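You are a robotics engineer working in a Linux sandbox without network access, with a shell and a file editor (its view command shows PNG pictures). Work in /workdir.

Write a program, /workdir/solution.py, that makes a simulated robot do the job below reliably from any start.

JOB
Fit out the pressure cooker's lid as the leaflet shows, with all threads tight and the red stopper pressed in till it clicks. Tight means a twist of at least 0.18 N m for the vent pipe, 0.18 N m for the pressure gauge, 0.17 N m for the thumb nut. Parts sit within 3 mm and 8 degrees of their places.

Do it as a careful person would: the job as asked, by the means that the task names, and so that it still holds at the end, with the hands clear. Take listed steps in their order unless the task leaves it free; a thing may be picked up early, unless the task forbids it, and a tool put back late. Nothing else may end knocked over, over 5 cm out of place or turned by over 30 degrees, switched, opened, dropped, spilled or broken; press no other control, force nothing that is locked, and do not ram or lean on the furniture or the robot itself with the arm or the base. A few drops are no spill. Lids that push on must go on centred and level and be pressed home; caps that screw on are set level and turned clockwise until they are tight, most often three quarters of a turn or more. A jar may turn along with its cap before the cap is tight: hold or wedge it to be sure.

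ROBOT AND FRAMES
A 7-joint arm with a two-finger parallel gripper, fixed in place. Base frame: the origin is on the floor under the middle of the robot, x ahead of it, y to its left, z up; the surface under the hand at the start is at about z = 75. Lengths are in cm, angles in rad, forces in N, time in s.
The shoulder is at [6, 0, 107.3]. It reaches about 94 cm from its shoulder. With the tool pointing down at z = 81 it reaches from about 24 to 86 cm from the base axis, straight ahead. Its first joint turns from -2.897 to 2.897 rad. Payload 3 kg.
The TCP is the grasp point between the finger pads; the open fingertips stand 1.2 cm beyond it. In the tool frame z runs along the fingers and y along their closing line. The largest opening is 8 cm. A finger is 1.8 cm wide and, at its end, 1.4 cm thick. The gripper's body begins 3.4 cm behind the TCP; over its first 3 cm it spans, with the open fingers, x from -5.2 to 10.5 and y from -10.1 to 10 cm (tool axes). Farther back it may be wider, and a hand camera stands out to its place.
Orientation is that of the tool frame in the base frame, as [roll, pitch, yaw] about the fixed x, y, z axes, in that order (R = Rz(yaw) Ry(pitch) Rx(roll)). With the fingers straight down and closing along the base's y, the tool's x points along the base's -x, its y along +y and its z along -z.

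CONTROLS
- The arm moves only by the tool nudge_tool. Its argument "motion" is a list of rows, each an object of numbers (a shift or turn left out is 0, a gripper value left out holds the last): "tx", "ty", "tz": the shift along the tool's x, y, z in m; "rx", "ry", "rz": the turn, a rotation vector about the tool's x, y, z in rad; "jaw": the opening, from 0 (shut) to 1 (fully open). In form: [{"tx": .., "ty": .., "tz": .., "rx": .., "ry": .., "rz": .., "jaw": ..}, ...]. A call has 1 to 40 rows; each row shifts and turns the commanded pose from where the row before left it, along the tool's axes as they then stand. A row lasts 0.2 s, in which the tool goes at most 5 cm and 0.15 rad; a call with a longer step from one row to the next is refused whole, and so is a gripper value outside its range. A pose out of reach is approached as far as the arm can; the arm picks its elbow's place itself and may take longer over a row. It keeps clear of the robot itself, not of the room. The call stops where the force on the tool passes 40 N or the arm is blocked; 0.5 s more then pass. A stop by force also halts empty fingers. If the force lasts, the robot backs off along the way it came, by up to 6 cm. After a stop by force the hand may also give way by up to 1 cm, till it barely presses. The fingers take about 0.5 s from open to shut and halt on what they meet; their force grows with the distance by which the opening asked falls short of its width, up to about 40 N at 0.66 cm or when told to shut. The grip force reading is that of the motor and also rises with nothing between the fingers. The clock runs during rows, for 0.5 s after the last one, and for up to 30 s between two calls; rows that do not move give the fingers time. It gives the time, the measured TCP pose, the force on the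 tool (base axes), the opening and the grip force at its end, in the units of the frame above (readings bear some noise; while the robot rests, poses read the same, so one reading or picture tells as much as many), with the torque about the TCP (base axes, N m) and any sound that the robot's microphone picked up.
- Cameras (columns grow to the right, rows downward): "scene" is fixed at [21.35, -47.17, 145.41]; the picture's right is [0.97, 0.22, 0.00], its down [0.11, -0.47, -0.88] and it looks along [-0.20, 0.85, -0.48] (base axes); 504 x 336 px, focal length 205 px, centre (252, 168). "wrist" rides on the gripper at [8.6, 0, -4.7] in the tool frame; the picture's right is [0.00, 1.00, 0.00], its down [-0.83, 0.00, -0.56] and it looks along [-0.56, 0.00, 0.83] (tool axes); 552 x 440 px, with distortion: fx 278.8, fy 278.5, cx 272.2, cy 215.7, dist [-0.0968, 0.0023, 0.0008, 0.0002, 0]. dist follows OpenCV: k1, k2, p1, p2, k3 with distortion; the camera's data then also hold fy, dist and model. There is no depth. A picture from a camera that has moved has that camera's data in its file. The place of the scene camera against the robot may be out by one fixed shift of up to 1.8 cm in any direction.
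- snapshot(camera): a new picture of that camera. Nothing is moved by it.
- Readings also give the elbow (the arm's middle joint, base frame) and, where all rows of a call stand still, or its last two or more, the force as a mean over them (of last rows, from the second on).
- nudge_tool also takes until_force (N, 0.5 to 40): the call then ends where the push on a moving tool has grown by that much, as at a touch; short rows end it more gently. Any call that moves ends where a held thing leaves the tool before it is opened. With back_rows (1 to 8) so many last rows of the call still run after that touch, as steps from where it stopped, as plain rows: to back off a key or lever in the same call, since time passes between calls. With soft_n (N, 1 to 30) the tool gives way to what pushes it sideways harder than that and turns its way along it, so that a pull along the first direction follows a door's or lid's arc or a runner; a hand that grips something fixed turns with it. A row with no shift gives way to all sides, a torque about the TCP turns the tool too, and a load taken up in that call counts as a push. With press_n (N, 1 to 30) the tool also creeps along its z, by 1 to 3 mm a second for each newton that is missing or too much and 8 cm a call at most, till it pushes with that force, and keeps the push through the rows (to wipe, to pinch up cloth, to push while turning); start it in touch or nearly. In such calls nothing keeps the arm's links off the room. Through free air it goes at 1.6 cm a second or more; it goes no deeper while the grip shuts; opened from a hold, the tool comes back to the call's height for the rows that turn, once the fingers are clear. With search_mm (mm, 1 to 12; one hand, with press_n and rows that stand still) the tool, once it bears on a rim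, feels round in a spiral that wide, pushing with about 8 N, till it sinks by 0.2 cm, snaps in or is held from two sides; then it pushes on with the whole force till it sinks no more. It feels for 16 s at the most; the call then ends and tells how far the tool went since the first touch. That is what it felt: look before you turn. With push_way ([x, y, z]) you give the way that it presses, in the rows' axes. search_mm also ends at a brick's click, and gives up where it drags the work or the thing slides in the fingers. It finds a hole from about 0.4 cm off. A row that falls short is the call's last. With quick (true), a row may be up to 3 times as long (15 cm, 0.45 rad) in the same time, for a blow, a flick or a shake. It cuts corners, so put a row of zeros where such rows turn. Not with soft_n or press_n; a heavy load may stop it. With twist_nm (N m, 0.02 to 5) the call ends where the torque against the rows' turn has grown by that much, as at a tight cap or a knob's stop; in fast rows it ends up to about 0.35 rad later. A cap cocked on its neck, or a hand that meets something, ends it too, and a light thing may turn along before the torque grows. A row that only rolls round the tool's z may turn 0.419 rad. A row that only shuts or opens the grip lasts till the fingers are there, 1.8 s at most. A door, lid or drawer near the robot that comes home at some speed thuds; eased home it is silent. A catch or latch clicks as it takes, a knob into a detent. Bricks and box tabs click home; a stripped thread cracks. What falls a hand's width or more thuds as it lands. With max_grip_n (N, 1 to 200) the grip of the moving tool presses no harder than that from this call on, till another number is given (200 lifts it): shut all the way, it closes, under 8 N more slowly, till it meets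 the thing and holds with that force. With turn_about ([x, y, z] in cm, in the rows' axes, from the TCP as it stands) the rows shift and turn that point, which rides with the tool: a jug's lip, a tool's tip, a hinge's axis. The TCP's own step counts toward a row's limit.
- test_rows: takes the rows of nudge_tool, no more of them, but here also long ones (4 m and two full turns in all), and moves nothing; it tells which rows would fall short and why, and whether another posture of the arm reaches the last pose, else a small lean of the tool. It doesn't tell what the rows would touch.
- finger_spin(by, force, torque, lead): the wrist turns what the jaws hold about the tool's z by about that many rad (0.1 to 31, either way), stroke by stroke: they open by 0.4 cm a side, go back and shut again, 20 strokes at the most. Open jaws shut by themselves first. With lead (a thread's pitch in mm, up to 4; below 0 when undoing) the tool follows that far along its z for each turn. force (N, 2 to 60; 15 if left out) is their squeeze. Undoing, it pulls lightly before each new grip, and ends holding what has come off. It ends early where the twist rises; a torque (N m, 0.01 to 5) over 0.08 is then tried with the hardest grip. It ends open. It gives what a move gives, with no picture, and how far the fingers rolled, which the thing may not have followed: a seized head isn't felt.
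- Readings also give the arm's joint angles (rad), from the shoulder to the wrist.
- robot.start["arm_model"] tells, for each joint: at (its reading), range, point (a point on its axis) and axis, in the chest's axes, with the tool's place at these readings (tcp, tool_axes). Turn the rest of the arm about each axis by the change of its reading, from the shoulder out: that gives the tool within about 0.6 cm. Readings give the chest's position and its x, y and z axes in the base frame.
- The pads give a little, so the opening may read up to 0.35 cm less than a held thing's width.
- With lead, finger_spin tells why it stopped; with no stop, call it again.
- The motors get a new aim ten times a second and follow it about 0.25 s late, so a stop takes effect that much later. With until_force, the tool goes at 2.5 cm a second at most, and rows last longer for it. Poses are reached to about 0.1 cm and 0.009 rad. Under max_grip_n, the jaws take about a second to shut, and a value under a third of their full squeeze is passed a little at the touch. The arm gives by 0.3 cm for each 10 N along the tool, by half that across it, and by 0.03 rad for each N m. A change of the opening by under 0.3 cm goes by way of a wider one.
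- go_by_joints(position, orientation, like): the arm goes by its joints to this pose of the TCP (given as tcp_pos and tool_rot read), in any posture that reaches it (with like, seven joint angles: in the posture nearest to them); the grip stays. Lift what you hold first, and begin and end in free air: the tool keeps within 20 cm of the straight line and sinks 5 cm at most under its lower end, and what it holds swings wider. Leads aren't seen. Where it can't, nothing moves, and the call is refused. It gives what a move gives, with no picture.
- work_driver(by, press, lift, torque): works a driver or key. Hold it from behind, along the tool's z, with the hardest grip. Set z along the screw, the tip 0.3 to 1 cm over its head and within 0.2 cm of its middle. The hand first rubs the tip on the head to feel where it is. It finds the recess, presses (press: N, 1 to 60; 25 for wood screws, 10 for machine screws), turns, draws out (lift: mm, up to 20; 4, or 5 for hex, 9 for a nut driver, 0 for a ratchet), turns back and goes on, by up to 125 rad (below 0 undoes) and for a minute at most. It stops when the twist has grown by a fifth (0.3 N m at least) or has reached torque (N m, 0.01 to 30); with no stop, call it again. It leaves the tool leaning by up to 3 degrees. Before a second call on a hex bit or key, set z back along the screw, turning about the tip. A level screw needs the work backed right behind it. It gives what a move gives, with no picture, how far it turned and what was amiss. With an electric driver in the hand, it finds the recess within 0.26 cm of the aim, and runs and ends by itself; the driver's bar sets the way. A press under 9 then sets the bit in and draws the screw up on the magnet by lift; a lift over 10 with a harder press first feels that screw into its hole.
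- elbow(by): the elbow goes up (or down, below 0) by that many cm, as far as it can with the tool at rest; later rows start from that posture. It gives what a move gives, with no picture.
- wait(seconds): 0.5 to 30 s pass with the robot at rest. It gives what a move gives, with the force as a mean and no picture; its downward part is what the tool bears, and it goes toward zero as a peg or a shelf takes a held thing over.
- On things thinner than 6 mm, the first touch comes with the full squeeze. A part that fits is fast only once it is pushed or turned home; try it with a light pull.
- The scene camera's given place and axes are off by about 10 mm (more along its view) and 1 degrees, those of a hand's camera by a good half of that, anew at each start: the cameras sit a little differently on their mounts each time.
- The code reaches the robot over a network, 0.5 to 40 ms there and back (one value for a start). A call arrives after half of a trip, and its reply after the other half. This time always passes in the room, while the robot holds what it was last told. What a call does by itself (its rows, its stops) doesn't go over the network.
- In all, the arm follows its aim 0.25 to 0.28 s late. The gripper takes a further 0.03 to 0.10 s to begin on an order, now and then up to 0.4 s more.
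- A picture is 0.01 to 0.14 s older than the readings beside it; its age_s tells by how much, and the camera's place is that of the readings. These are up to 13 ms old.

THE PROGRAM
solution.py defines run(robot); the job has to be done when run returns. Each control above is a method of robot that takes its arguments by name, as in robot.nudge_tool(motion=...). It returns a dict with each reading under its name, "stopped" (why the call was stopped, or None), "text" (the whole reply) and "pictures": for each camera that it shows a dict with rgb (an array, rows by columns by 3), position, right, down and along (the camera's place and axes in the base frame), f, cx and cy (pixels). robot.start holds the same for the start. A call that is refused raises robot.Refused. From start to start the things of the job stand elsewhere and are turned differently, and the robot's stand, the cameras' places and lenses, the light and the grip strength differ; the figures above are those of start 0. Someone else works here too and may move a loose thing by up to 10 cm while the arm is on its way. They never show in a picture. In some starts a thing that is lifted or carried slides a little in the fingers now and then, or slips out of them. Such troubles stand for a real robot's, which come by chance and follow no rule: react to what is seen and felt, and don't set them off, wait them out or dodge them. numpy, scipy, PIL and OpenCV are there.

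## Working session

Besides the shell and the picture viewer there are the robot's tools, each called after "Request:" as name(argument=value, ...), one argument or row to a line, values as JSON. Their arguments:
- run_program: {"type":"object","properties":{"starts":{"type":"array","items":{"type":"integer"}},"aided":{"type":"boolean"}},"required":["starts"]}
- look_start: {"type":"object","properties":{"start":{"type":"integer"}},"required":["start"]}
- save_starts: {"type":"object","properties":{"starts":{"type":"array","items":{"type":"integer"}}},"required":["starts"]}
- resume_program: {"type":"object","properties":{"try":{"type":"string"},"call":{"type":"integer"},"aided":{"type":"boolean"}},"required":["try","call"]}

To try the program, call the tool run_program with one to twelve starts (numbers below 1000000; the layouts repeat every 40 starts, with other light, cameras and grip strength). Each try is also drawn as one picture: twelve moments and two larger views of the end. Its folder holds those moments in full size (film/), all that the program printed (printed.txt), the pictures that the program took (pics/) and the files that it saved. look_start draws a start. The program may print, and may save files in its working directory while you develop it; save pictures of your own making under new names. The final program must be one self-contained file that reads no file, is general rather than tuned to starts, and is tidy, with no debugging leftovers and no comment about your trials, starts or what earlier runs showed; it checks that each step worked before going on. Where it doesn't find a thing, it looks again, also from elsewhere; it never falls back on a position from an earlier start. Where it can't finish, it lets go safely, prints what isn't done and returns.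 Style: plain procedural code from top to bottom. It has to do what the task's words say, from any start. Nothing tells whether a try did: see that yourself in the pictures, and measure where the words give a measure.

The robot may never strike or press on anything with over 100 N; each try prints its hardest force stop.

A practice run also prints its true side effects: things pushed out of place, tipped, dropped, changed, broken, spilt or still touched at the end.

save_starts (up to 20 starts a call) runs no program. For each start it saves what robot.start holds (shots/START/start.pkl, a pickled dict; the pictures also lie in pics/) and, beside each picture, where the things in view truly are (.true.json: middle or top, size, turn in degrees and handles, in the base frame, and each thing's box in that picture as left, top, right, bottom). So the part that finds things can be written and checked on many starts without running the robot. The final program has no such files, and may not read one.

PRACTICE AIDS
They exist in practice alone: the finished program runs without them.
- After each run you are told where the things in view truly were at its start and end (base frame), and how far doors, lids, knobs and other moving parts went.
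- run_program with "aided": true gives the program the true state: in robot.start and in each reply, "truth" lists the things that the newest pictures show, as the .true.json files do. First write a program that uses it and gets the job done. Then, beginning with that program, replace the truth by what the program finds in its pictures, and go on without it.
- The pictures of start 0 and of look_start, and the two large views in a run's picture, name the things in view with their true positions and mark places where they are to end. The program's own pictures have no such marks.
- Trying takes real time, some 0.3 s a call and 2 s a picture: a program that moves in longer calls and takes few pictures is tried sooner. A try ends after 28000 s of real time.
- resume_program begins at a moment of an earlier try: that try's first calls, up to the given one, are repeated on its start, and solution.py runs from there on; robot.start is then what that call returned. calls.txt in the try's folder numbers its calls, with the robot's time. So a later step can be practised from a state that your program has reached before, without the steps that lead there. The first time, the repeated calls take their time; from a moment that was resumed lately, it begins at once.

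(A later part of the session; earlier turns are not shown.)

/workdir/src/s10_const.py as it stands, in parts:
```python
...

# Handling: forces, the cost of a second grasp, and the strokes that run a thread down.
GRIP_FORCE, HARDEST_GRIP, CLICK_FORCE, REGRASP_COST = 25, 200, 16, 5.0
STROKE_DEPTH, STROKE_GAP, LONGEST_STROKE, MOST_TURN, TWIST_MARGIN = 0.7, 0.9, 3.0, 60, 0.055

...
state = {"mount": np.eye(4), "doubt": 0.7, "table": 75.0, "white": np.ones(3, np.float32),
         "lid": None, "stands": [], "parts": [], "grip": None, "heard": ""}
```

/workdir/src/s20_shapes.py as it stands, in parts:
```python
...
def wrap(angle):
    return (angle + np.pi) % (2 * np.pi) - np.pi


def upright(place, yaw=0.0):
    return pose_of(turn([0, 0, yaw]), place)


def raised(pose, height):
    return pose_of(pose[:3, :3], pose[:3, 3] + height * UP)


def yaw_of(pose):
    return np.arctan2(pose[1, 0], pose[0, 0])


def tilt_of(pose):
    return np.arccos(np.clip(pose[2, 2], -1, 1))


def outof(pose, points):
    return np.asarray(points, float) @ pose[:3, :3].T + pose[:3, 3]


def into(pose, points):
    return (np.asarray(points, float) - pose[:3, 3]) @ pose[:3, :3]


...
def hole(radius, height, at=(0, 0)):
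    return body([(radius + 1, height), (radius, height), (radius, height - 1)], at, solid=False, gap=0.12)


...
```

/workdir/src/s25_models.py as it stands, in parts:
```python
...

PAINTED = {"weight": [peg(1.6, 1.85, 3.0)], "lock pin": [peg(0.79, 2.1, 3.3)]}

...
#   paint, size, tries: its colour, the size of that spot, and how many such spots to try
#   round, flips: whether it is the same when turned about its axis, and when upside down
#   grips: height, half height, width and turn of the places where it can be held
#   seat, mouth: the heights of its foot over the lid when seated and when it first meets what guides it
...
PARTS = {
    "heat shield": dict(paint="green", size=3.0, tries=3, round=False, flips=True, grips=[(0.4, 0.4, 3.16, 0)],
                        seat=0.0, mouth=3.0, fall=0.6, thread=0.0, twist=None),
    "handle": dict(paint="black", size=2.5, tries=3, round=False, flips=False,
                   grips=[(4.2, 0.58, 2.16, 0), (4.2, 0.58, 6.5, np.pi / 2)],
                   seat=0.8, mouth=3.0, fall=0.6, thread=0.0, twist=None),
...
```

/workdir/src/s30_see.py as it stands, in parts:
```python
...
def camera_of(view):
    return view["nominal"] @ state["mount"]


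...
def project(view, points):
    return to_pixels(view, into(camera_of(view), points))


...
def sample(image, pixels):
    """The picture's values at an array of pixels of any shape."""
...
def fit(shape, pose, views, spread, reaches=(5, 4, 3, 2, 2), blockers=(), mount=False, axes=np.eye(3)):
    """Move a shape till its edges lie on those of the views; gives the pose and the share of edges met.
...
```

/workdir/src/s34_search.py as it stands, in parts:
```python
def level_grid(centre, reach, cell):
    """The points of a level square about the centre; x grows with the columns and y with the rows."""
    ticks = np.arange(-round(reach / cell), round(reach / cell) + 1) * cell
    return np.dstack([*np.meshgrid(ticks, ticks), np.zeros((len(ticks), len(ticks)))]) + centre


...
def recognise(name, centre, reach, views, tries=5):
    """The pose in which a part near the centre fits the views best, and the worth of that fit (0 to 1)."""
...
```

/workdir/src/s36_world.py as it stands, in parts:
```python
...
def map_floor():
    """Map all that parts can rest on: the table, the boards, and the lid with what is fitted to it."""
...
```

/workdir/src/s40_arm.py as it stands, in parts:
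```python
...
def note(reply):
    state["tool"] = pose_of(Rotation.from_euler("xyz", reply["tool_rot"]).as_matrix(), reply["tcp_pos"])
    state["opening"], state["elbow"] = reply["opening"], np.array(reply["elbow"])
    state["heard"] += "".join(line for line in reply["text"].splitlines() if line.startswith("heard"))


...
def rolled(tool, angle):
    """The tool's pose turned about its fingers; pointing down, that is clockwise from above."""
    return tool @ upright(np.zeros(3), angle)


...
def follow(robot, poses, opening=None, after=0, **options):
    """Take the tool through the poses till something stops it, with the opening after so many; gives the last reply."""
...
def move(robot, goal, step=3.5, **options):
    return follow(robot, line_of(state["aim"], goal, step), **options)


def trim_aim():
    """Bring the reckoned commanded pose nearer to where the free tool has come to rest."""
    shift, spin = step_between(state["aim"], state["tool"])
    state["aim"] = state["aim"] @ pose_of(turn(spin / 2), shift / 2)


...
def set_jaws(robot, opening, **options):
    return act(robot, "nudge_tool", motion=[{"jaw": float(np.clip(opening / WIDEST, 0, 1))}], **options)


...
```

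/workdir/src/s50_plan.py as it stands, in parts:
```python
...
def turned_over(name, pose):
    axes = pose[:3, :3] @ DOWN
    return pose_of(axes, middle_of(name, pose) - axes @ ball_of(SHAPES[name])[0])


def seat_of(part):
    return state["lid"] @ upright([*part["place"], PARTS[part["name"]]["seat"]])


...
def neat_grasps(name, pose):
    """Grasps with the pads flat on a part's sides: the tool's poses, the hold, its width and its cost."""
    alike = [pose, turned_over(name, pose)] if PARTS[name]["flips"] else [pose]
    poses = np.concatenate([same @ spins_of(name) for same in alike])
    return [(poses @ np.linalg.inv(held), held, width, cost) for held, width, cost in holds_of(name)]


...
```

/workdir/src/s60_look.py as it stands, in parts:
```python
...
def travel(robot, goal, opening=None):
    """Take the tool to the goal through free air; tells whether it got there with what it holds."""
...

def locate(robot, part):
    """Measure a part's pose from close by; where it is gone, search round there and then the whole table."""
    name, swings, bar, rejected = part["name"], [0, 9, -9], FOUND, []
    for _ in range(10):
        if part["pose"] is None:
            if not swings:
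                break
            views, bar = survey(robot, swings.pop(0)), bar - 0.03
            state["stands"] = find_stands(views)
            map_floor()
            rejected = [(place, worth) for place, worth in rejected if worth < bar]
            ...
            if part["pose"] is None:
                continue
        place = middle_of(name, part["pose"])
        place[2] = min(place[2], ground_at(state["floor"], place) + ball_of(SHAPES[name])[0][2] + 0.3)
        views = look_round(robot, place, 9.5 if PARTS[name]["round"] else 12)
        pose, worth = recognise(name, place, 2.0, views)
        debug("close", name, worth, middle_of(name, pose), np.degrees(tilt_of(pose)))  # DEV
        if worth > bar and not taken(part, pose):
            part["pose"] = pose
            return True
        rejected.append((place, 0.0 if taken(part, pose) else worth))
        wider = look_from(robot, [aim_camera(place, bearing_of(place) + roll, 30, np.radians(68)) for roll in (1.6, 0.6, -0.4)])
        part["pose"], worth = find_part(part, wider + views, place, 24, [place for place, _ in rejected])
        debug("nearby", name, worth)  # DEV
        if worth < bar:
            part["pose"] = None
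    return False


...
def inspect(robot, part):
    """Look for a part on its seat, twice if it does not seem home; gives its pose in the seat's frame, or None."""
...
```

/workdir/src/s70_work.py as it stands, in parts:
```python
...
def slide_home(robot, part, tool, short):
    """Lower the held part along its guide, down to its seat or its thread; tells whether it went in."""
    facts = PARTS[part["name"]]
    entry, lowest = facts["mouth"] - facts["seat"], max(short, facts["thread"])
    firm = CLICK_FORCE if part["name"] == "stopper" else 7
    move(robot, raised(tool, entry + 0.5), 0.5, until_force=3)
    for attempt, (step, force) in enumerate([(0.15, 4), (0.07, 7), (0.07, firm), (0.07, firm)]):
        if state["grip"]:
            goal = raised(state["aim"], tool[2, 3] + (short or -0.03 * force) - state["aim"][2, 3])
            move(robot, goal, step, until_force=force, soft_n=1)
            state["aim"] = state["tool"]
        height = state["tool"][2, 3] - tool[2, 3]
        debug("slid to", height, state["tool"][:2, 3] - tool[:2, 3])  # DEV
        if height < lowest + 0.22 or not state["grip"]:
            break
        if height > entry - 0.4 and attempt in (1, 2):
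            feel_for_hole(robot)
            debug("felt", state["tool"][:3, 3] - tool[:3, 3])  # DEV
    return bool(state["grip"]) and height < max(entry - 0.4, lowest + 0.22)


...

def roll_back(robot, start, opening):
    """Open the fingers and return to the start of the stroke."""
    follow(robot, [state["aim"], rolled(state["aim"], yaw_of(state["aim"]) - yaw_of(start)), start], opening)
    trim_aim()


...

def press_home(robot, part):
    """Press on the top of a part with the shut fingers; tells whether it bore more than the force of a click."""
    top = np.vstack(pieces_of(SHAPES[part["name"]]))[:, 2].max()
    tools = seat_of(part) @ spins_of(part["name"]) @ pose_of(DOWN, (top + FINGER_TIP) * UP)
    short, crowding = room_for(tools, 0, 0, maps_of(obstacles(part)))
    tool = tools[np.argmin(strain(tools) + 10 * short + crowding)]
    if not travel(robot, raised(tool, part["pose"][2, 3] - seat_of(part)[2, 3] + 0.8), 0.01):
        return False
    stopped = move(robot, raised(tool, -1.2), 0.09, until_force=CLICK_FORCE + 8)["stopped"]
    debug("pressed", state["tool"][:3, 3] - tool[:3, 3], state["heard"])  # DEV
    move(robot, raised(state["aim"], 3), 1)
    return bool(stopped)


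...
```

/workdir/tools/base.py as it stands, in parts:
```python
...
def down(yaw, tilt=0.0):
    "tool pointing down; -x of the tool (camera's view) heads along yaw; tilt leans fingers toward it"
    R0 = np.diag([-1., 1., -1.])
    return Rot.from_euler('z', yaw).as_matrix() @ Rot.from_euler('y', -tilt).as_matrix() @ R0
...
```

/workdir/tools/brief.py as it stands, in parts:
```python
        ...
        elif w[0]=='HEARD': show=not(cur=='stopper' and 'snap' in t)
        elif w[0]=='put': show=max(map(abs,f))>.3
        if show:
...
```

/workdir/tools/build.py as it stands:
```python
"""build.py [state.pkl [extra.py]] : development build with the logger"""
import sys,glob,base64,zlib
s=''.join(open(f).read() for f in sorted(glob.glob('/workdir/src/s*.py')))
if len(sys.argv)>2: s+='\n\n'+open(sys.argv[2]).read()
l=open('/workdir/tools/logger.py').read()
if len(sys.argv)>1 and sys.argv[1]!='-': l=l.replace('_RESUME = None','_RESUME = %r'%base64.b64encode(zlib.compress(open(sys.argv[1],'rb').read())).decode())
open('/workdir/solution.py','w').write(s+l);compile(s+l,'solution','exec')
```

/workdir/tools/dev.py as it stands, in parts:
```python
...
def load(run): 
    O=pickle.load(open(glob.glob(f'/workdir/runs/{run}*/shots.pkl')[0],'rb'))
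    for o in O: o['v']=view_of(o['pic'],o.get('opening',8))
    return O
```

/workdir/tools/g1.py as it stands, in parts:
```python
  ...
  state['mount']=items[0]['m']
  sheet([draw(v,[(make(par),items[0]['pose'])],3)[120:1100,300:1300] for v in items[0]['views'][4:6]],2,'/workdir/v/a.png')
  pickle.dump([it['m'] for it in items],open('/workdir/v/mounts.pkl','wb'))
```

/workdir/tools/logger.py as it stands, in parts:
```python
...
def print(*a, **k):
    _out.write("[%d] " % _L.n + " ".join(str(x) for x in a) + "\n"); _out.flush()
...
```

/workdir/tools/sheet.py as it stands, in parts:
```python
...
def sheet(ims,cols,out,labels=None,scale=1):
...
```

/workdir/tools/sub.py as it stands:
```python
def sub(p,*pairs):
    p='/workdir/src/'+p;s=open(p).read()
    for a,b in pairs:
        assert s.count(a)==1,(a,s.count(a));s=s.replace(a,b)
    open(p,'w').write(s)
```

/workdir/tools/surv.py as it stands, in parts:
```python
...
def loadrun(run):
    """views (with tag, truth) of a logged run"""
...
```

```bash
cd /workdir; cat > tools/x_nut.py <<'E'
def truth(robot,name='thumb nut'):
    r=robot.snapshot(camera='wrist')
    t=min([t for t in r['truth'] if t['name']==name],key=lambda t:np.hypot(*(np.array(t['centre'][:2])-state['tool'][:2,3])))
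    return t['centre'],t['yaw']
def run(robot):
    note(robot.start);state['aim']=start=state['tool'];state['shoulder']=np.array([6,0,107.31])
    print(truth(robot))
    for k in range(2):
        set_jaws(robot,0,max_grip_n=200)
        for a in np.arange(.07,1.41,.07):
            r=follow(robot,[rolled(start,a)])
            print('slow',k,round(a,2),r['moment'][2],r['opening'],truth(robot)[1])
        roll_back(robot,start,3.2);print(truth(robot))
    for rows,tw in ((14,.2),(14,.25),(14,.3),(7,.2),(7,.25),(7,.3),(4,.2),(4,.25),(4,.3),(4,.35),(4,.4),(4,.5),(4,.5)):
        set_jaws(robot,0,max_grip_n=200)
        r=follow(robot,[rolled(start,a) for a in np.linspace(0,1.4,rows+1)[1:]],twist_nm=tw)
        got=wrap(yaw_of(start)-yaw_of(state['tool']))
        roll_back(robot,start,3.2)
        print('fast',rows,tw,bool(r['stopped']),round(got,2),r['moment'][2],truth(robot))
    follow(robot,[rolled(start,1.4)])
    set_jaws(robot,0,max_grip_n=200)
    for a in np.arange(1.33,0,-.07):
        r=follow(robot,[rolled(start,a)])
        print('undo',round(a,2),r['moment'][2],r['opening'],truth(robot)[1])
E
python tools/build.py - tools/x_nut.py
```

```text
(no output)
```

Request:
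resume_program(
  try="runs/017_start15",
  call=516,
  aided=true,
)

```text
start 15: the program ran to its end; ended at 1039 s after 179 calls; force stops 0; side effects: presto nut1 is still touched; picture: runs/018_start15/film.png
truly, at the start (base frame, cm): cooker lid middle [44.9, 37.1, 78.4], turned -45.0 degrees; fibre washer middle [12.7, 53.7, 77.0], turned -45.0 degrees; fibre washer middle [19.1, 47.4, 77.0], turned -45.0 degrees; valve weight middle [39.0, 55.0, 76.6], turned -129.0 degrees; lock pin middle [18.0, 57.4, 77.4], turned -169.0 degrees; heat shield middle [65.0, 14.2, 77.2], turned -44.0 degrees; lid handle middle [76.1, 15.5, 78.3], turned 127.0 degrees; vent pipe middle [37.4, 75.3, 76.9], turned -32.0 degrees; pressure gauge middle [18.8, 70.3, 76.8], turned 159.0 degrees; safety stopper middle [3.1, 61.8, 76.1], turned 25.0 degrees; thumb nut middle [46.9, 6.3, 75.7], turned -167.0 degrees; thumb nut middle [53.7, 2.9, 75.7], turned -112.0 degrees; handle board middle [67.1, 16.4, 76.5], turned -44.0 degrees
truly, at the end (base frame, cm): cooker lid middle [44.8, 37.1, 78.4], turned -45.0 degrees; fibre washer middle [44.5, 45.5, 79.5], turned -85.0 degrees; valve weight middle [39.0, 55.0, 76.6], turned -129.0 degrees; heat shield middle [44.1, 36.3, 79.2], turned -45.0 degrees; lid handle middle [44.1, 36.4, 82.1], turned 135.0 degrees; vent pipe middle [44.5, 45.6, 81.7], turned -89.0 degrees; pressure gauge middle [53.3, 36.8, 81.5], turned -150.0 degrees; thumb nut middle [39.7, 40.8, 81.2], turned -31.0 degrees; valve board middle [23.7, 58.3, 76.5], turned -45.0 degrees; cooker lid leaflet middle [66.2, 67.1, 88.3], turned -36.0 degrees; handle board middle [67.1, 16.4, 76.5], turned -44.0 degrees
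```

```bash
cd /workdir; cat runs/018*/notes.txt | sed 's/^\[[0-9]*\] //' | awk '/^slow|^undo/{printf "%s/%s/%s/%s  ",$(NF-3),$(NF-2),$(NF-1),$NF; next}{print ""; print}' | grep -v '^$'
```

```text
([39.7, 40.7, 81.2], 42.0)
0.07/0.02/2.24/38.0  0.14/0.02/2.21/34.0  0.21/0.01/2.21/30.0  0.28/0.01/2.23/26.0  0.35/0.07/2.23/22.0  0.42/0.0/2.23/18.0  0.49/0.03/2.23/14.0  0.56/0.04/2.23/11.0  0.63/0.01/2.2/-167.0  0.7/-0.06/2.23/-167.0  0.77/0.0/2.14/-167.0  0.84/-0.11/2.09/-167.0  0.91/0.12/2.09/9.0  0.98/0.11/2.09/6.0  1.05/0.08/2.09/2.0  1.12/0.1/2.09/-2.0  1.19/0.15/2.09/-5.0  1.26/0.17/2.09/-9.0  1.33/0.0/2.09/-12.0  1.4/0.1/2.07/-15.0  
([39.7, 40.7, 81.2], -16.0)
0.07/0.11/2.2/-17.0  0.14/0.01/2.21/-18.0  0.21/0.06/2.24/-19.0  0.28/0.05/2.24/-19.0  0.35/0.01/2.23/-20.0  0.42/0.03/2.21/-20.0  0.49/-0.04/2.14/-19.0  0.56/-0.12/2.1/-18.0  0.63/0.08/2.1/-167.0  0.7/0.19/2.08/-167.0  0.77/0.12/2.14/-167.0  0.84/0.13/2.13/-167.0  0.91/0.15/2.18/-25.0  0.98/0.17/2.21/-26.0  1.05/0.04/2.23/-27.0  1.12/0.02/2.23/-28.0  1.19/0.05/2.24/-28.0  1.26/0.07/2.23/-28.0  1.33/-0.05/2.23/-28.0  1.4/0.0/2.17/-28.0  
([39.7, 40.7, 81.2], -27.0)
fast 14 0.2 True 0.02 -0.02 ([39.7, 40.7, 81.2], -28.0)
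fast 14 0.25 False 1.4 0.03 ([39.7, 40.7, 81.2], -34.0)
fast 14 0.3 False 1.4 0.03 ([39.7, 40.7, 81.2], -38.0)
fast 7 0.2 True 0.18 0.16 ([39.7, 40.7, 81.2], -38.0)
fast 7 0.25 True 0.18 0.09 ([39.7, 40.7, 81.2], -38.0)
fast 7 0.3 False 1.4 0.03 ([39.7, 40.7, 81.2], -39.0)
fast 4 0.2 True 0.21 -0.01 ([39.6, 40.7, 81.2], -39.0)
fast 4 0.25 True 0.22 0.22 ([39.6, 40.7, 81.2], -40.0)
fast 4 0.3 False 1.4 0.07 ([39.6, 40.7, 81.2], -41.0)
fast 4 0.35 False 1.4 0.06 ([39.6, 40.7, 81.2], -42.0)
fast 4 0.4 False 1.4 0.08 ([39.6, 40.7, 81.2], -43.0)
fast 4 0.5 False 1.4 0.05 ([39.6, 40.7, 81.2], -44.0)
fast 4 0.5 False 1.4 0.08 ([39.7, 40.8, 81.2], -45.0)
1.33/-0.01/2.24/-45.0  1.26/0.05/2.17/-44.0  1.19/0.09/2.14/-44.0  1.12/0.12/2.1/-44.0  1.05/-0.05/2.1/-44.0  0.98/-0.13/2.1/-42.0  0.91/-0.11/2.12/-40.0  0.84/-0.06/2.15/-167.0  0.77/-0.02/2.19/-167.0  0.7/-0.13/2.18/-167.0  0.63/-0.09/2.21/-167.0  0.56/-0.06/2.22/-34.0  0.49/0.01/2.21/-33.0  0.42/-0.03/2.21/-32.0  0.35/0.04/2.24/-32.0  0.28/-0.02/2.19/-31.0  0.21/0.15/2.19/-31.0  0.14/0.15/2.13/-31.0  0.07/-0.05/2.1/-31.0  
END t 275 cpu 2 clock 1038.6 rss 85 vm
```

```bash
cd /workdir; export OMP_NUM_THREADS=1 OPENBLAS_NUM_THREADS=1; cat > tools/t_nut0.py <<'E'
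exec(open('/workdir/tools/surv.py').read())
import re
debug=lambda *a:None
out=[]
for run in sorted(glob.glob('/workdir/data/01[67]*')):
    V,T,arm=loadrun(run);st=None
    for l in open(run+'/notes.txt'):
        m=re.match(r'\[(\d+)\] ===== ',l)
        if m: st=int(m[1])
        m=re.match(r'\[(\d+)\] close thumb nut (\S+) \[(.*)\] (\S+)',l)
        if m and float(m[2])>.44 and not(run.endswith('016_start34') and st>500):
            state.update(pickle.load(open(f'{run}/state_{st:04d}.pkl','rb')));map_floor()
            vs=[v for v in V if v['n']<=int(m[1])][-3:];place=np.array(m[3].split(),float)
            pose,worth=recognise('thumb nut',place,.6,vs)
            t=[t['tilt'] for v in vs for t in v['truth'] if t['name']=='thumb nut' and np.hypot(*(np.array(t['centre'][:2])-place[:2]))<1]
            print(run[-11:],m[1],round(worth,2),round(np.degrees(tilt_of(pose))),t)
            for v in vs:
                for k in ('grain','free','rgb'): v.pop(k,None)
                v['image']=v['image'].astype(np.float16)
            out.append((run[-11:]+' '+m[1],pose,vs,state['mount'].copy(),t))
pickle.dump(out,open('/workdir/v/nuts.pkl','wb'))
E
python tools/t_nut0.py | column -c 200
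```

```text
bash: column: command not found
Exception ignored on flushing sys.stdout:
BrokenPipeError: [Errno 32] Broken pipe
```

```bash
cd /workdir; export OMP_NUM_THREADS=1 OPENBLAS_NUM_THREADS=1; cat > tools/t_nut1.py <<'E'
exec(open('/workdir/tools/surv.py').read())
D=pickle.load(open('/workdir/v/nuts.pkl','rb'));state['doubt']=.25
ims=[];lab=[]
for tag,pose,vs,state['mount'],t in D:
    row=[]
    for v in vs:
        v['image']=v['image'].astype(np.float32)
        eye=into(pose,camera_of(v)[:3,3]);z=1.4 if eye[2]>.7 else 0;el=np.degrees(np.arcsin(abs(eye[2]-z)/np.linalg.norm(eye-[0,0,z])))
        az=np.arctan2(eye[1],eye[0])
        g=outof(pose@upright([0,0,z],az),level_grid(np.zeros(3),.8,.025))
        im=(255*(sample(v['image'],project(v,g))/255)**.7).astype(np.uint8)
        cv2.putText(im,f"{'T' if z else 'B'}{el:.0f}",(0,62),0,.35,(255,255,255));row.append(im)
    ims.append(np.pad(np.hstack(row),((16,2),(0,6),(0,0))));lab.append(tag.replace('start','').replace('/','')+f' {np.degrees(tilt_of(pose)):.0f} {t[:1]}')
sheet(ims,5,'/workdir/v/a.png',lab,1.5);print(len(D))
E
python tools/t_nut1.py
```

```text
48
```

View /workdir/v/a.png

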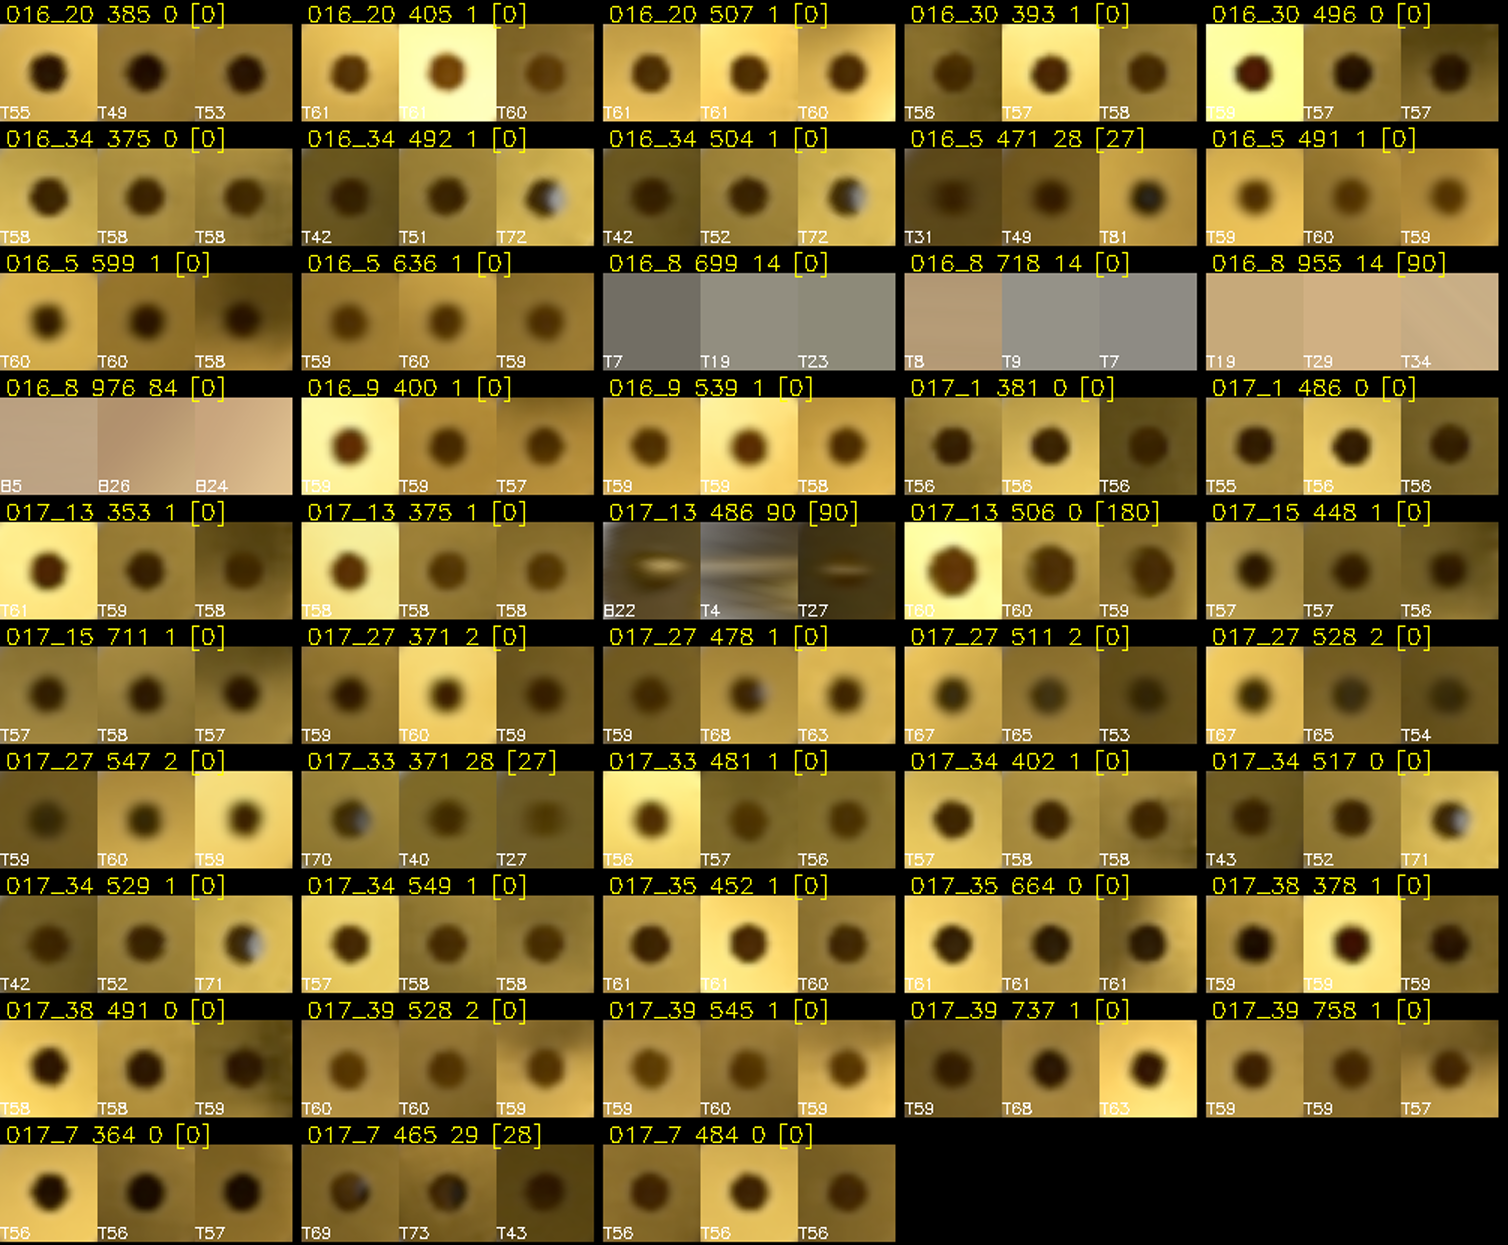

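```bash
cd /workdir; export OMP_NUM_THREADS=1 OPENBLAS_NUM_THREADS=1; cat > tools/t_nut2.py <<'E'
exec(open('/workdir/tools/surv.py').read())
D=pickle.load(open('/workdir/v/nuts.pkl','rb'));state['doubt']=.25
for tag,pose,vs,state['mount'],t in D:
    if '_start8' in tag: continue
    for v in vs: v['image']=v['image'].astype(np.float32)
    r=[fit([hole(r,1.4)],pose,vs,[.03,.03,.01,1e-3,1e-3,1e-3],(2,2))[1] for r in (.30,.32,.40,.42,.44)]
    print(tag[-9:],t[:1],np.round(r,2),end=' | ')
E
python tools/t_nut2.py
```

```text
art20 385 [0] [0.89 0.92 0.31 0.17 0.09] | art20 405 [0] [0.91 0.93 0.24 0.12 0.07] | art20 507 [0] [0.9  0.96 0.29 0.15 0.07] | art30 393 [0] [0.85 0.92 0.31 0.16 0.08] | art30 496 [0] [0.9  0.94 0.26 0.13 0.06] | art34 375 [0] [0.9  0.96 0.32 0.17 0.08] | art34 492 [0] [0.89 0.93 0.35 0.21 0.12] | art34 504 [0] [0.89 0.93 0.35 0.21 0.12] | tart5 471 [27] [0.92 0.81 0.2  0.12 0.07] | tart5 491 [0] [0.95 0.84 0.14 0.06 0.02] | tart5 599 [0] [0.9  0.8  0.13 0.06 0.02] | tart5 636 [0] [0.95 0.88 0.19 0.09 0.04] | tart9 400 [0] [0.96 0.94 0.19 0.09 0.04] | tart9 539 [0] [0.94 0.91 0.21 0.1  0.04] | tart1 381 [0] [0.89 0.96 0.28 0.15 0.06] | tart1 486 [0] [0.87 0.91 0.3  0.16 0.1 ] | art13 353 [0] [0.92 0.94 0.23 0.11 0.05] | art13 375 [0] [0.9  0.94 0.26 0.13 0.07] | art13 486 [90] [0.26 0.28 0.31 0.29 0.32] | art13 506 [180] [0.16 0.24 0.83 0.87 0.78] | art15 448 [0] [0.96 0.91 0.19 0.1  0.04] | art15 711 [0] [0.91 0.83 0.18 0.09 0.04] | art27 371 [0] [0.95 0.83 0.15 0.07 0.03] | art27 478 [0] [0.9  0.81 0.19 0.1  0.04] | art27 511 [0] [0.93 0.85 0.2  0.11 0.05] | art27 528 [0] [0.92 0.84 0.19 0.1  0.05] | art27 547 [0] [0.91 0.8  0.17 0.09 0.04] | art33 371 [27] [0.91 0.88 0.35 0.23 0.15] | art33 481 [0] [0.91 0.91 0.3  0.18 0.09] | art34 402 [0] [0.91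 0.97 0.31 0.16 0.08] | art34 517 [0] [0.85 0.85 0.33 0.22 0.13] | art34 529 [0] [0.9  0.93 0.34 0.21 0.12] | art34 549 [0] [0.91 0.96 0.31 0.17 0.08] | art35 452 [0] [0.88 0.95 0.26 0.13 0.07] | art35 664 [0] [0.88 0.96 0.25 0.12 0.05] | art38 378 [0] [0.94 0.97 0.32 0.18 0.09] | art38 491 [0] [0.88 0.91 0.35 0.21 0.11] | art39 528 [0] [0.89 0.91 0.34 0.19 0.11] | art39 545 [0] [0.9  0.93 0.34 0.2  0.1 ] | art39 737 [0] [0.94 0.94 0.26 0.14 0.06] | art39 758 [0] [0.91 0.92 0.3  0.17 0.09] | tart7 364 [0] [0.88 0.91 0.22 0.11 0.05] | tart7 465 [28] [0.82 0.91 0.25 0.13 0.09] | tart7 484 [0] [0.86 0.91 0.26 0.13 0.07] | 
```

```bash
cd /workdir; cat > /tmp/e.py <<'E'
exec(open('tools/sub.py').read())
sub('s25_models.py',
('''#   round, flips: whether it is the same when turned about its axis, and when upside down
''','''#   round, flips: whether its outline is the same when turned about its axis, and when upside down
'''),
('''PAINTED = {''','''# A thumb nut takes its thread only with the countersunk face down: the radii of its hole there and on top.
NUT_COUNTERSINK, NUT_BORE = 0.41, 0.31

PAINTED = {'''))
sub('s50_plan.py',
('''    alike = [pose, turned_over(name, pose)] if PARTS[name]["flips"] else [pose]''',
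 '''    alike = [pose, turned_over(name, pose)] if PARTS[name]["flips"] and name != "thumb nut" else [pose]'''))
sub('s60_look.py',
('''def locate(robot, part):
    """Measure a part's pose from close by; where it is gone, search round there and then the whole table."""
''','''def right_way_round(nut, pose, views):
    """A nut's pose with the countersunk face as its foot; on its side, where that does not show, as it lay before."""
    if abs(pose[2, 2]) < 0.6:
        return pose if pose[:3, 2] @ nut["pose"][:3, 2] > 0 else turned_over(nut["name"], pose)
    pose = pose if pose[2, 2] > 0 else turned_over(nut["name"], pose)
    plain, sunk = (fit([hole(radius, 1.4)], pose, views, [0.03, 0.03, 0.01, 1e-3, 1e-3, 1e-3], (2, 2))[1]
                   for radius in (NUT_BORE, NUT_COUNTERSINK))
    debug("nut face", plain, sunk)  # DEV
    return pose if plain > sunk else turned_over(nut["name"], pose)


def locate(robot, part):
    """Measure a part's pose from close by; where it is gone, search round there and then the whole table."""
    on_guide = part["pose"] is not None and np.hypot(*into(seat_of(part), part["pose"][:3, 3])[:2]) < 0.6
    if on_guide and inspect(robot, part) is not None:
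        return True
'''),
('''            part["pose"] = pose
            return True
        rejected''','''            part["pose"] = right_way_round(part, pose, views) if name == "thumb nut" else pose
            return True
        rejected'''))
s=open('src/s70_work.py').read()
a=s.index('def roll_back(');b=s.index('def press_home(')
s=s[:a]+'''def roll_back(robot, start, width):
    """Open the fingers and return to the start of the stroke; tells whether they had still been on the part."""
    on_part = abs(state["opening"] + 0.1 - width) < 0.4
    follow(robot, [state["aim"], rolled(state["aim"], yaw_of(state["aim"]) - yaw_of(start)), start], width + STROKE_GAP)
    trim_aim()
    return on_part


def stroke(robot, span, width, twist):
    """Grip the part and turn it through the span; tells whether that twist stopped it."""
    # The fingers slip on a narrow part before its thread can strip; a wide one is turned slowly and held lightly.
    rows = int(span / (0.4 if width < 3 else 0.15)) + 1
    pressed = raised(state["aim"], -0.04 - 0.02 * span)
    poses = [state["aim"]] + [rolled(pressed, angle) for angle in np.linspace(0, span, rows + 1)]
    reply = follow(robot, poses, 0, twist_nm=twist, max_grip_n=90 / width)
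    debug("stroke", twist, state["tool"][:3, 3] - pressed[:3, 3], reply["contact_force"], reply["moment"][2], reply["opening"], bool(reply["stopped"]))  # DEV
    return bool(reply["stopped"])


def twist_borne(robot, span, width, enough):
    """Turn the gripped part in small steps, till it bears enough twist over several of them; gives the most that it bore."""
    set_jaws(robot, 0, max_grip_n=HARDEST_GRIP)
    start, angle, twists, most = state["aim"], 0.0, [0.0] * 3, 0.0
    while most < enough and angle < min(span - 0.1, 1.4 if max(twists) > SEATING_TWIST else 0.8):
        angle += 0.04 if max(twists[-2:]) > SEATING_TWIST else 0.1
        reply = follow(robot, [rolled(start, angle)])
        if abs(reply["opening"] + 0.1 - width) > 0.4 or np.hypot(*reply["contact_force"][:2]) > 12:
            break
        twists.append(reply["moment"][2])
        most = max(most, min(np.mean(twists[-4:]), np.median(twists[-4:])))
    debug("twists", np.array(twists[3:]), most)  # DEV
    return most


def screw_tight(robot, part):
    """Run a part down its thread, stroke by stroke, and tighten it; tells whether it bore the twist."""
    facts, (start, span) = PARTS[part["name"]], part["strokes"]
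    start, width, enough = seat_of(part) @ start, facts["grips"][0][2], facts["twist"] + TWIST_MARGIN
    middle = rolled(start, min(span / 2, 0.7))
    if not travel(robot, raised(middle, 3), width + STROKE_GAP):
        return False
    on_part, borne, turned, slips = not move(robot, middle, 0.4, until_force=4)["stopped"], 0.0, 0.0, 0
    if on_part:
        roll_back(robot, start, width)
    while on_part and borne < enough and turned < MOST_TURN and slips < 2:
        stopped = stroke(robot, span, width, 0.13)
        on_part, turned = roll_back(robot, start, width), turned + span
        if stopped and on_part:
            twist = twist_borne(robot, span, width, enough)
            on_part, borne = roll_back(robot, start, width), max(borne, twist)
            # Where a weak grip slips first, each further stroke still takes the thread on a little.
            if SEATING_TWIST < twist < enough:
                slips += 1
                for _ in range(round(6 / span)):
                    if on_part:
                        stroke(robot, span, width, 0.3)
                        on_part = roll_back(robot, start, width)
    move(robot, raised(state["aim"], 3), 0.5, until_force=6)
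    part["turned"] += turned
    return borne > facts["twist"]


'''+s[b:]
open('src/s70_work.py','w').write(s)
sub('s70_work.py',
('''    return bool(state["grip"]) and height < max(entry - 0.4, lowest + 0.22)
''','''    if state["grip"] and part["name"] == "thumb nut" and height < facts["thread"] - 0.35:
        # It has slid past its thread, so it is upside down.
        state["grip"].update(held=turned_over(part["name"], state["grip"]["held"]), direct=False)
        return False
    return bool(state["grip"]) and height < max(entry - 0.4, lowest + 0.22)
'''))
sub('s10_const.py',
('''# Handling: forces, the cost of a second grasp, and the strokes that run a thread down.
''','''# Handling: forces, the cost of a second grasp, the strokes that run a thread down, and the twists that end them.
'''),
('''STROKE_DEPTH, STROKE_GAP, LONGEST_STROKE, MOST_TURN, TWIST_MARGIN = 0.7, 0.9, 3.0, 60, 0.055''',
'''STROKE_DEPTH, STROKE_GAP, LONGEST_STROKE, MOST_TURN = 0.7, 0.9, 3.0, 60
SEATING_TWIST, TWIST_MARGIN = 0.1, 0.055'''))
E
python /tmp/e.py; sed -i "s/elif w\[0\]=='put'/elif w[0]=='nut': show=f[0]<f[1]+.4\n        elif w[0]=='put'/" tools/brief.py; python tools/build.py data/017_start13/state_0477.pkl; grep -n "turned" src/s70_work.py
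```

```text
118:        state["grip"].update(held=turned_over(part["name"], state["grip"]["held"]), direct=False)
125:    axis, part["turned"] = upright((state["aim"] @ state["grip"]["held"])[:3, 3]), 0.0
154:    # The fingers slip on a narrow part before its thread can strip; a wide one is turned slowly and held lightly.
185:    on_part, borne, turned, slips = not move(robot, middle, 0.4, until_force=4)["stopped"], 0.0, 0.0, 0
188:    while on_part and borne < enough and turned < MOST_TURN and slips < 2:
190:        on_part, turned = roll_back(robot, start, width), turned + span
202:    part["turned"] += turned
230:        return offset[2, 3] < facts["thread"] + (0.2 if part["turned"] < MOST_TURN else -0.2)
240:        if fast and seated(offset) or offset is None or tilt_of(offset) > 0.2 or part["turned"] > MOST_TURN:
260:            if make_fast(robot, part) or part["turned"] > MOST_TURN:
296:    state["parts"] = [{"name": name, "place": place, "pose": None, "seat": None, "tried": [], "turned": 0.0}
```

Request:
resume_program(
  try="runs/017_start13",
  call=477,
  aided=true,
)

```text
start 13: the program ran to its end; ended at 1203 s after 169 calls; force stops 0; side effects: none; picture: runs/019_start13/film.png
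truly, at the start (base frame, cm): cooker lid middle [52.0, 30.1, 78.4], turned -45.0 degrees; fibre washer middle [21.7, 46.0, 77.0], turned -42.0 degrees; fibre washer middle [28.3, 40.0, 77.0], turned -42.0 degrees; valve weight middle [23.0, 33.8, 76.5], turned -58.0 degrees; heat shield middle [72.0, 7.9, 77.2], turned -45.0 degrees; lid handle middle [81.1, 12.4, 78.3], turned 137.0 degrees; vent pipe middle [47.8, 53.9, 77.7], turned -101.0 degrees; pressure gauge middle [9.2, 54.2, 76.7], turned -122.0 degrees; safety stopper middle [15.9, 55.8, 76.1], turned 147.0 degrees; thumb nut middle [73.9, -5.8, 75.7], turned -121.0 degrees; thumb nut middle [58.5, 11.1, 76.1], turned 40.0 degrees; valve board middle [32.4, 51.1, 76.5], turned -42.0 degrees; cooker lid leaflet middle [68.8, 59.2, 88.3], turned -43.0 degrees
truly, at the end (base frame, cm): cooker lid middle [51.9, 30.2, 78.4], turned -45.0 degrees; fibre washer middle [51.7, 38.7, 79.5], turned -59.0 degrees; valve weight middle [51.7, 38.7, 83.3], turned -76.0 degrees; lock pin middle [50.4, 21.6, 80.5], turned 144.0 degrees; heat shield middle [51.2, 29.4, 79.2], turned -45.0 degrees; lid handle middle [51.2, 29.5, 82.1], turned 135.0 degrees; vent pipe middle [51.7, 38.7, 81.7], turned -10.0 degrees; pressure gauge middle [60.4, 29.9, 81.5], turned -115.0 degrees; safety stopper middle [43.3, 28.6, 80.0], turned 101.0 degrees; thumb nut middle [46.9, 33.9, 81.2], turned -76.0 degrees; thumb nut middle [55.6, 25.1, 81.2], turned 51.0 degrees; cooker lid leaflet middle [68.8, 59.2, 88.3], turned -43.0 degrees; valve board middle [32.4, 51.1, 76.5], turned -42.0 degrees; handle board middle [74.4, 9.9, 76.5], turned -46.0 degrees
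```

```bash
cd /workdir; grep -v " stroke " runs/019*/notes.txt | cut -c1-170 | head -70
```

```text
[0] strokes -2.62 1.45
[0] ===== thumb nut t 0 clock 0
[9] close thumb nut 0.64 [58.5  11.13 76.09] 89.87
[9] grasp (True, False, array([0.  , 0.  , 0.75]), 68, 23, 3.7, array([-1.2 ,  3.67]))
[12] still there 0.67
[14] gripped 2.1 2.3 [-0.11 -0.05  0.02]
[15] set down (array([75.99, 12.15, 77.64]), 38, 30, array([-2.16,  5.39]))
[18] put at [ 0.07 -0.17 -0.  ]
[20] ===== thumb nut t 31 clock 932.9
[30] close thumb nut 0.74 [76.18 11.96 76.5 ] 0.7
[30] nut face 0.92 0.2
[30] grasp (True, True, array([0. , 0. , 0.6]), 0, 0, 3.7, array([-0.79,  8.6 ]))
[33] still there 0.76
[35] gripped 2.18 2.3 [-0.05 -0.1  -0.05]
[40] held thumb nut 0.76 0.77 [ 0.05 -0.01 -0.04] [-0.    0.13 -0.  ]
[40] lid 0.61 [-0.05 -0.09  0.  ] 0.02
[40] lined up [-0.1  -0.03  0.  ] 0.07
[42] slid to 1.29 [-0.06  0.07]
[43] slid to 1.26 [-0.08  0.03]
[44] felt [-0.08 -0.02  0.59]
[45] slid to 0.59 [-0.08 -0.02]
[109] twists [0.23 0.17 0.2  0.25 0.38] 0.22
[117] lid 0.63 [0.02 0.09 0.  ] 0.05
[117] inspect thumb nut 0.74 [ 0.02 -0.01  0.05] 0.65 -0.04
[117] ===== weight t 215 clock 1111.2
[126] close weight 0.73 [23.1  33.82 76.52] 0.07
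[126] grasp (True, True, array([0.  , 0.  , 0.25]), 0, 0, 4.6, array([-0.79,  2.85]))
[130] still there 0.74
[132] gripped 3.12 3.2 [ 0.11 -0.03  0.01]
[137] held weight 0.7 0.71 [ 0.   -0.   -0.01] [-0.  0. -0.]
[137] lid 0.64 [0.06 0.05 0.  ] -0.02
[137] lined up [ 0.08 -0.01  0.  ] 0.0
[139] slid to 1.53 [0.09 0.05]
[140] slid to 0.02 [0.02 0.03]
[148] lid 0.64 [-0.   -0.01  0.  ] 0.01
[148] inspect weight 0.78 [0.05 0.07 0.03] 0.34 0.0
[168] lid 0.66 [-0.04 -0.01  0.  ] -0.02
[168] inspect gauge 0.75 [ 0.03 -0.04  0.09] 0.55 -0.0
[168] inspect stopper 0.87 [0.01 0.03 0.08] 1.55 -0.01
[168] inspect lock pin 0.83 [0.11 0.04 0.04] 1.68 -0.0
[168] inspect handle 0.63 [ 0.   -0.02  0.02] 0.16 0.25
[168] inspect thumb nut 0.74 [0.02 0.04 0.01] 0.51 -0.0
[168] inspect thumb nut 0.72 [-0.01 -0.01  0.02] 0.68 -0.0
[168] inspect weight 0.75 [0.03 0.06 0.03] 0.53 0.01
[169] Done: all parts are seated, the threads are tight and the stopper is home.
[169] END t 271 cpu 20 clock 1203.4 rss 188 vm
```

```bash
cd /workdir; ls runs | tail -3; python tools/build.py data/017_start13/state_0496.pkl; grep -c right_way_round solution.py
```

```text
017_start7
018_start15
019_start13
2
```

Request:
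resume_program(
  try="runs/017_start13",
  call=496,
  aided=true,
)

```text
start 13: the program ran to its end; ended at 1290 s after 184 calls; force stops 0; side effects: none; picture: runs/020_start13/film.png
truly, at the start (base frame, cm): cooker lid middle [52.0, 30.1, 78.4], turned -45.0 degrees; fibre washer middle [21.7, 46.0, 77.0], turned -42.0 degrees; fibre washer middle [28.3, 40.0, 77.0], turned -42.0 degrees; valve weight middle [23.0, 33.8, 76.5], turned -58.0 degrees; heat shield middle [72.0, 7.9, 77.2], turned -45.0 degrees; lid handle middle [81.1, 12.4, 78.3], turned 137.0 degrees; vent pipe middle [47.8, 53.9, 77.7], turned -101.0 degrees; pressure gauge middle [9.2, 54.2, 76.7], turned -122.0 degrees; safety stopper middle [15.9, 55.8, 76.1], turned 147.0 degrees; thumb nut middle [73.9, -5.8, 75.7], turned -121.0 degrees; thumb nut middle [58.5, 11.1, 76.1], turned 40.0 degrees; valve board middle [32.4, 51.1, 76.5], turned -42.0 degrees; cooker lid leaflet middle [68.8, 59.2, 88.3], turned -43.0 degrees
truly, at the end (base frame, cm): cooker lid middle [51.9, 30.2, 78.4], turned -45.0 degrees; fibre washer middle [51.7, 38.7, 79.5], turned -59.0 degrees; valve weight middle [51.7, 38.7, 83.3], turned -76.0 degrees; lock pin middle [50.4, 21.5, 80.5], turned 143.0 degrees; heat shield middle [51.2, 29.4, 79.2], turned -45.0 degrees; lid handle middle [51.2, 29.4, 82.1], turned 135.0 degrees; vent pipe middle [51.7, 38.6, 81.7], turned -10.0 degrees; pressure gauge middle [60.4, 29.9, 81.5], turned -115.0 degrees; safety stopper middle [43.3, 28.6, 80.0], turned 100.0 degrees; thumb nut middle [46.8, 33.8, 81.2], turned -77.0 degrees; thumb nut middle [55.6, 25.1, 81.2], turned 31.0 degrees; cooker lid leaflet middle [68.8, 59.2,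 88.3], turned -43.0 degrees; valve board middle [32.4, 51.1, 76.5], turned -42.0 degrees; handle board middle [74.1, 10.0, 76.5], turned -45.0 degrees
```

```bash
cd /workdir; grep -v " stroke " $(ls -d runs/0*_start13 | tail -1)/notes.txt | cut -c1-170 | head -45
```

```text
[0] strokes -2.62 1.45
[0] ===== thumb nut t 0 clock 0
[10] close thumb nut 0.69 [74.1  18.28 76.57] 0.27
[10] nut face 0.2 0.83
[10] grasp (True, False, array([-0.35,  0.  ,  0.9 ]), 128, 52, 3.7, array([0.92, 5.46]))
[13] still there 0.74
[15] gripped 2.21 2.3 [-0.02  0.02 -0.08]
[16] set down (array([77.99, 14.17, 77.52]), 98, 30, array([-2.1 ,  3.37]))
[18] put at [ 0.    0.04 -0.07]
[20] ===== thumb nut t 31 clock 979.8
[30] close thumb nut 0.54 [77.5  14.74 76.9 ] 90.17
[30] grasp (True, False, array([0.  , 0.  , 0.75]), 45, 45, 3.7, array([-1.07,  6.51]))
[34] still there 0.61
[36] gripped 2.07 2.3 [-0.12 -0.03 -0.03]
[37] set down (array([77.81, 14.04, 77.38]), 18, 28, array([-1.21,  4.63]))
[40] put at [0.06 0.02 0.02]
[42] ===== thumb nut t 61 clock 1024.5
[52] close thumb nut 0.75 [78.24 14.42 76.5 ] 0.72
[52] nut face 0.94 0.21
[52] grasp (True, True, array([0. , 0. , 0.6]), 0, 0, 3.7, array([-0.79,  6.16]))
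[55] still there 0.77
[57] gripped 2.2 2.3 [-0.08 -0.04 -0.03]
[62] held thumb nut 0.79 0.8 [ 0.   -0.01 -0.02] [-0.  -0.3 -0. ]
[62] lid 0.61 [-0.04 -0.09  0.  ] -0.03
[62] lined up [-0.1  -0.04  0.  ] 0.06
[64] slid to 0.61 [-0.05 -0.07]
[127] twists [0.3  0.27 0.2  0.29] 0.26
[136] lid 0.63 [-0.    0.04  0.  ] 0.0
[136] inspect thumb nut 0.75 [-0.01 -0.02  0.04] 1.28 -0.01
[136] ===== weight t 267 clock 1202.3
[145] close weight 0.72 [23.1  33.82 76.53] 0.2
[145] grasp (True, True, array([0.  , 0.  , 0.25]), 0, 0, 4.6, array([-0.79,  2.85]))
[149] still there 0.72
[151] gripped 3.14 3.2 [-0.04  0.    0.01]
[155] held weight 0.72 0.72 [-0.02 -0.01 -0.01] [-0.   -0.01 -0.  ]
[155] lid 0.68 [0.08 0.09 0.  ] 0.0
[155] lined up [0.12 0.   0.  ] 0.0
[157] slid to 0.02 [0.02 0.  ]
[165] lid 0.65 [-0.01 -0.03  0.  ] -0.0
[165] inspect weight 0.79 [0.03 0.07 0.03] 0.34 0.0
[183] lid 0.66 [-0.05 -0.03  0.  ] -0.05
[183] inspect gauge 0.76 [ 0.02 -0.05  0.07] 0.83 -0.01
[183] inspect stopper 0.87 [0.   0.04 0.07] 1.25 -0.01
[183] inspect lock pin 0.82 [0.11 0.06 0.05] 1.95 -0.0
[183] inspect handle 0.63 [ 0.   -0.01  0.01] 0.12 0.2
```

```bash
cd /workdir; python tools/build.py; df -h /workdir | tail -1
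```

```text
/dev/vda        252G  4.4G   77G   6% /
```

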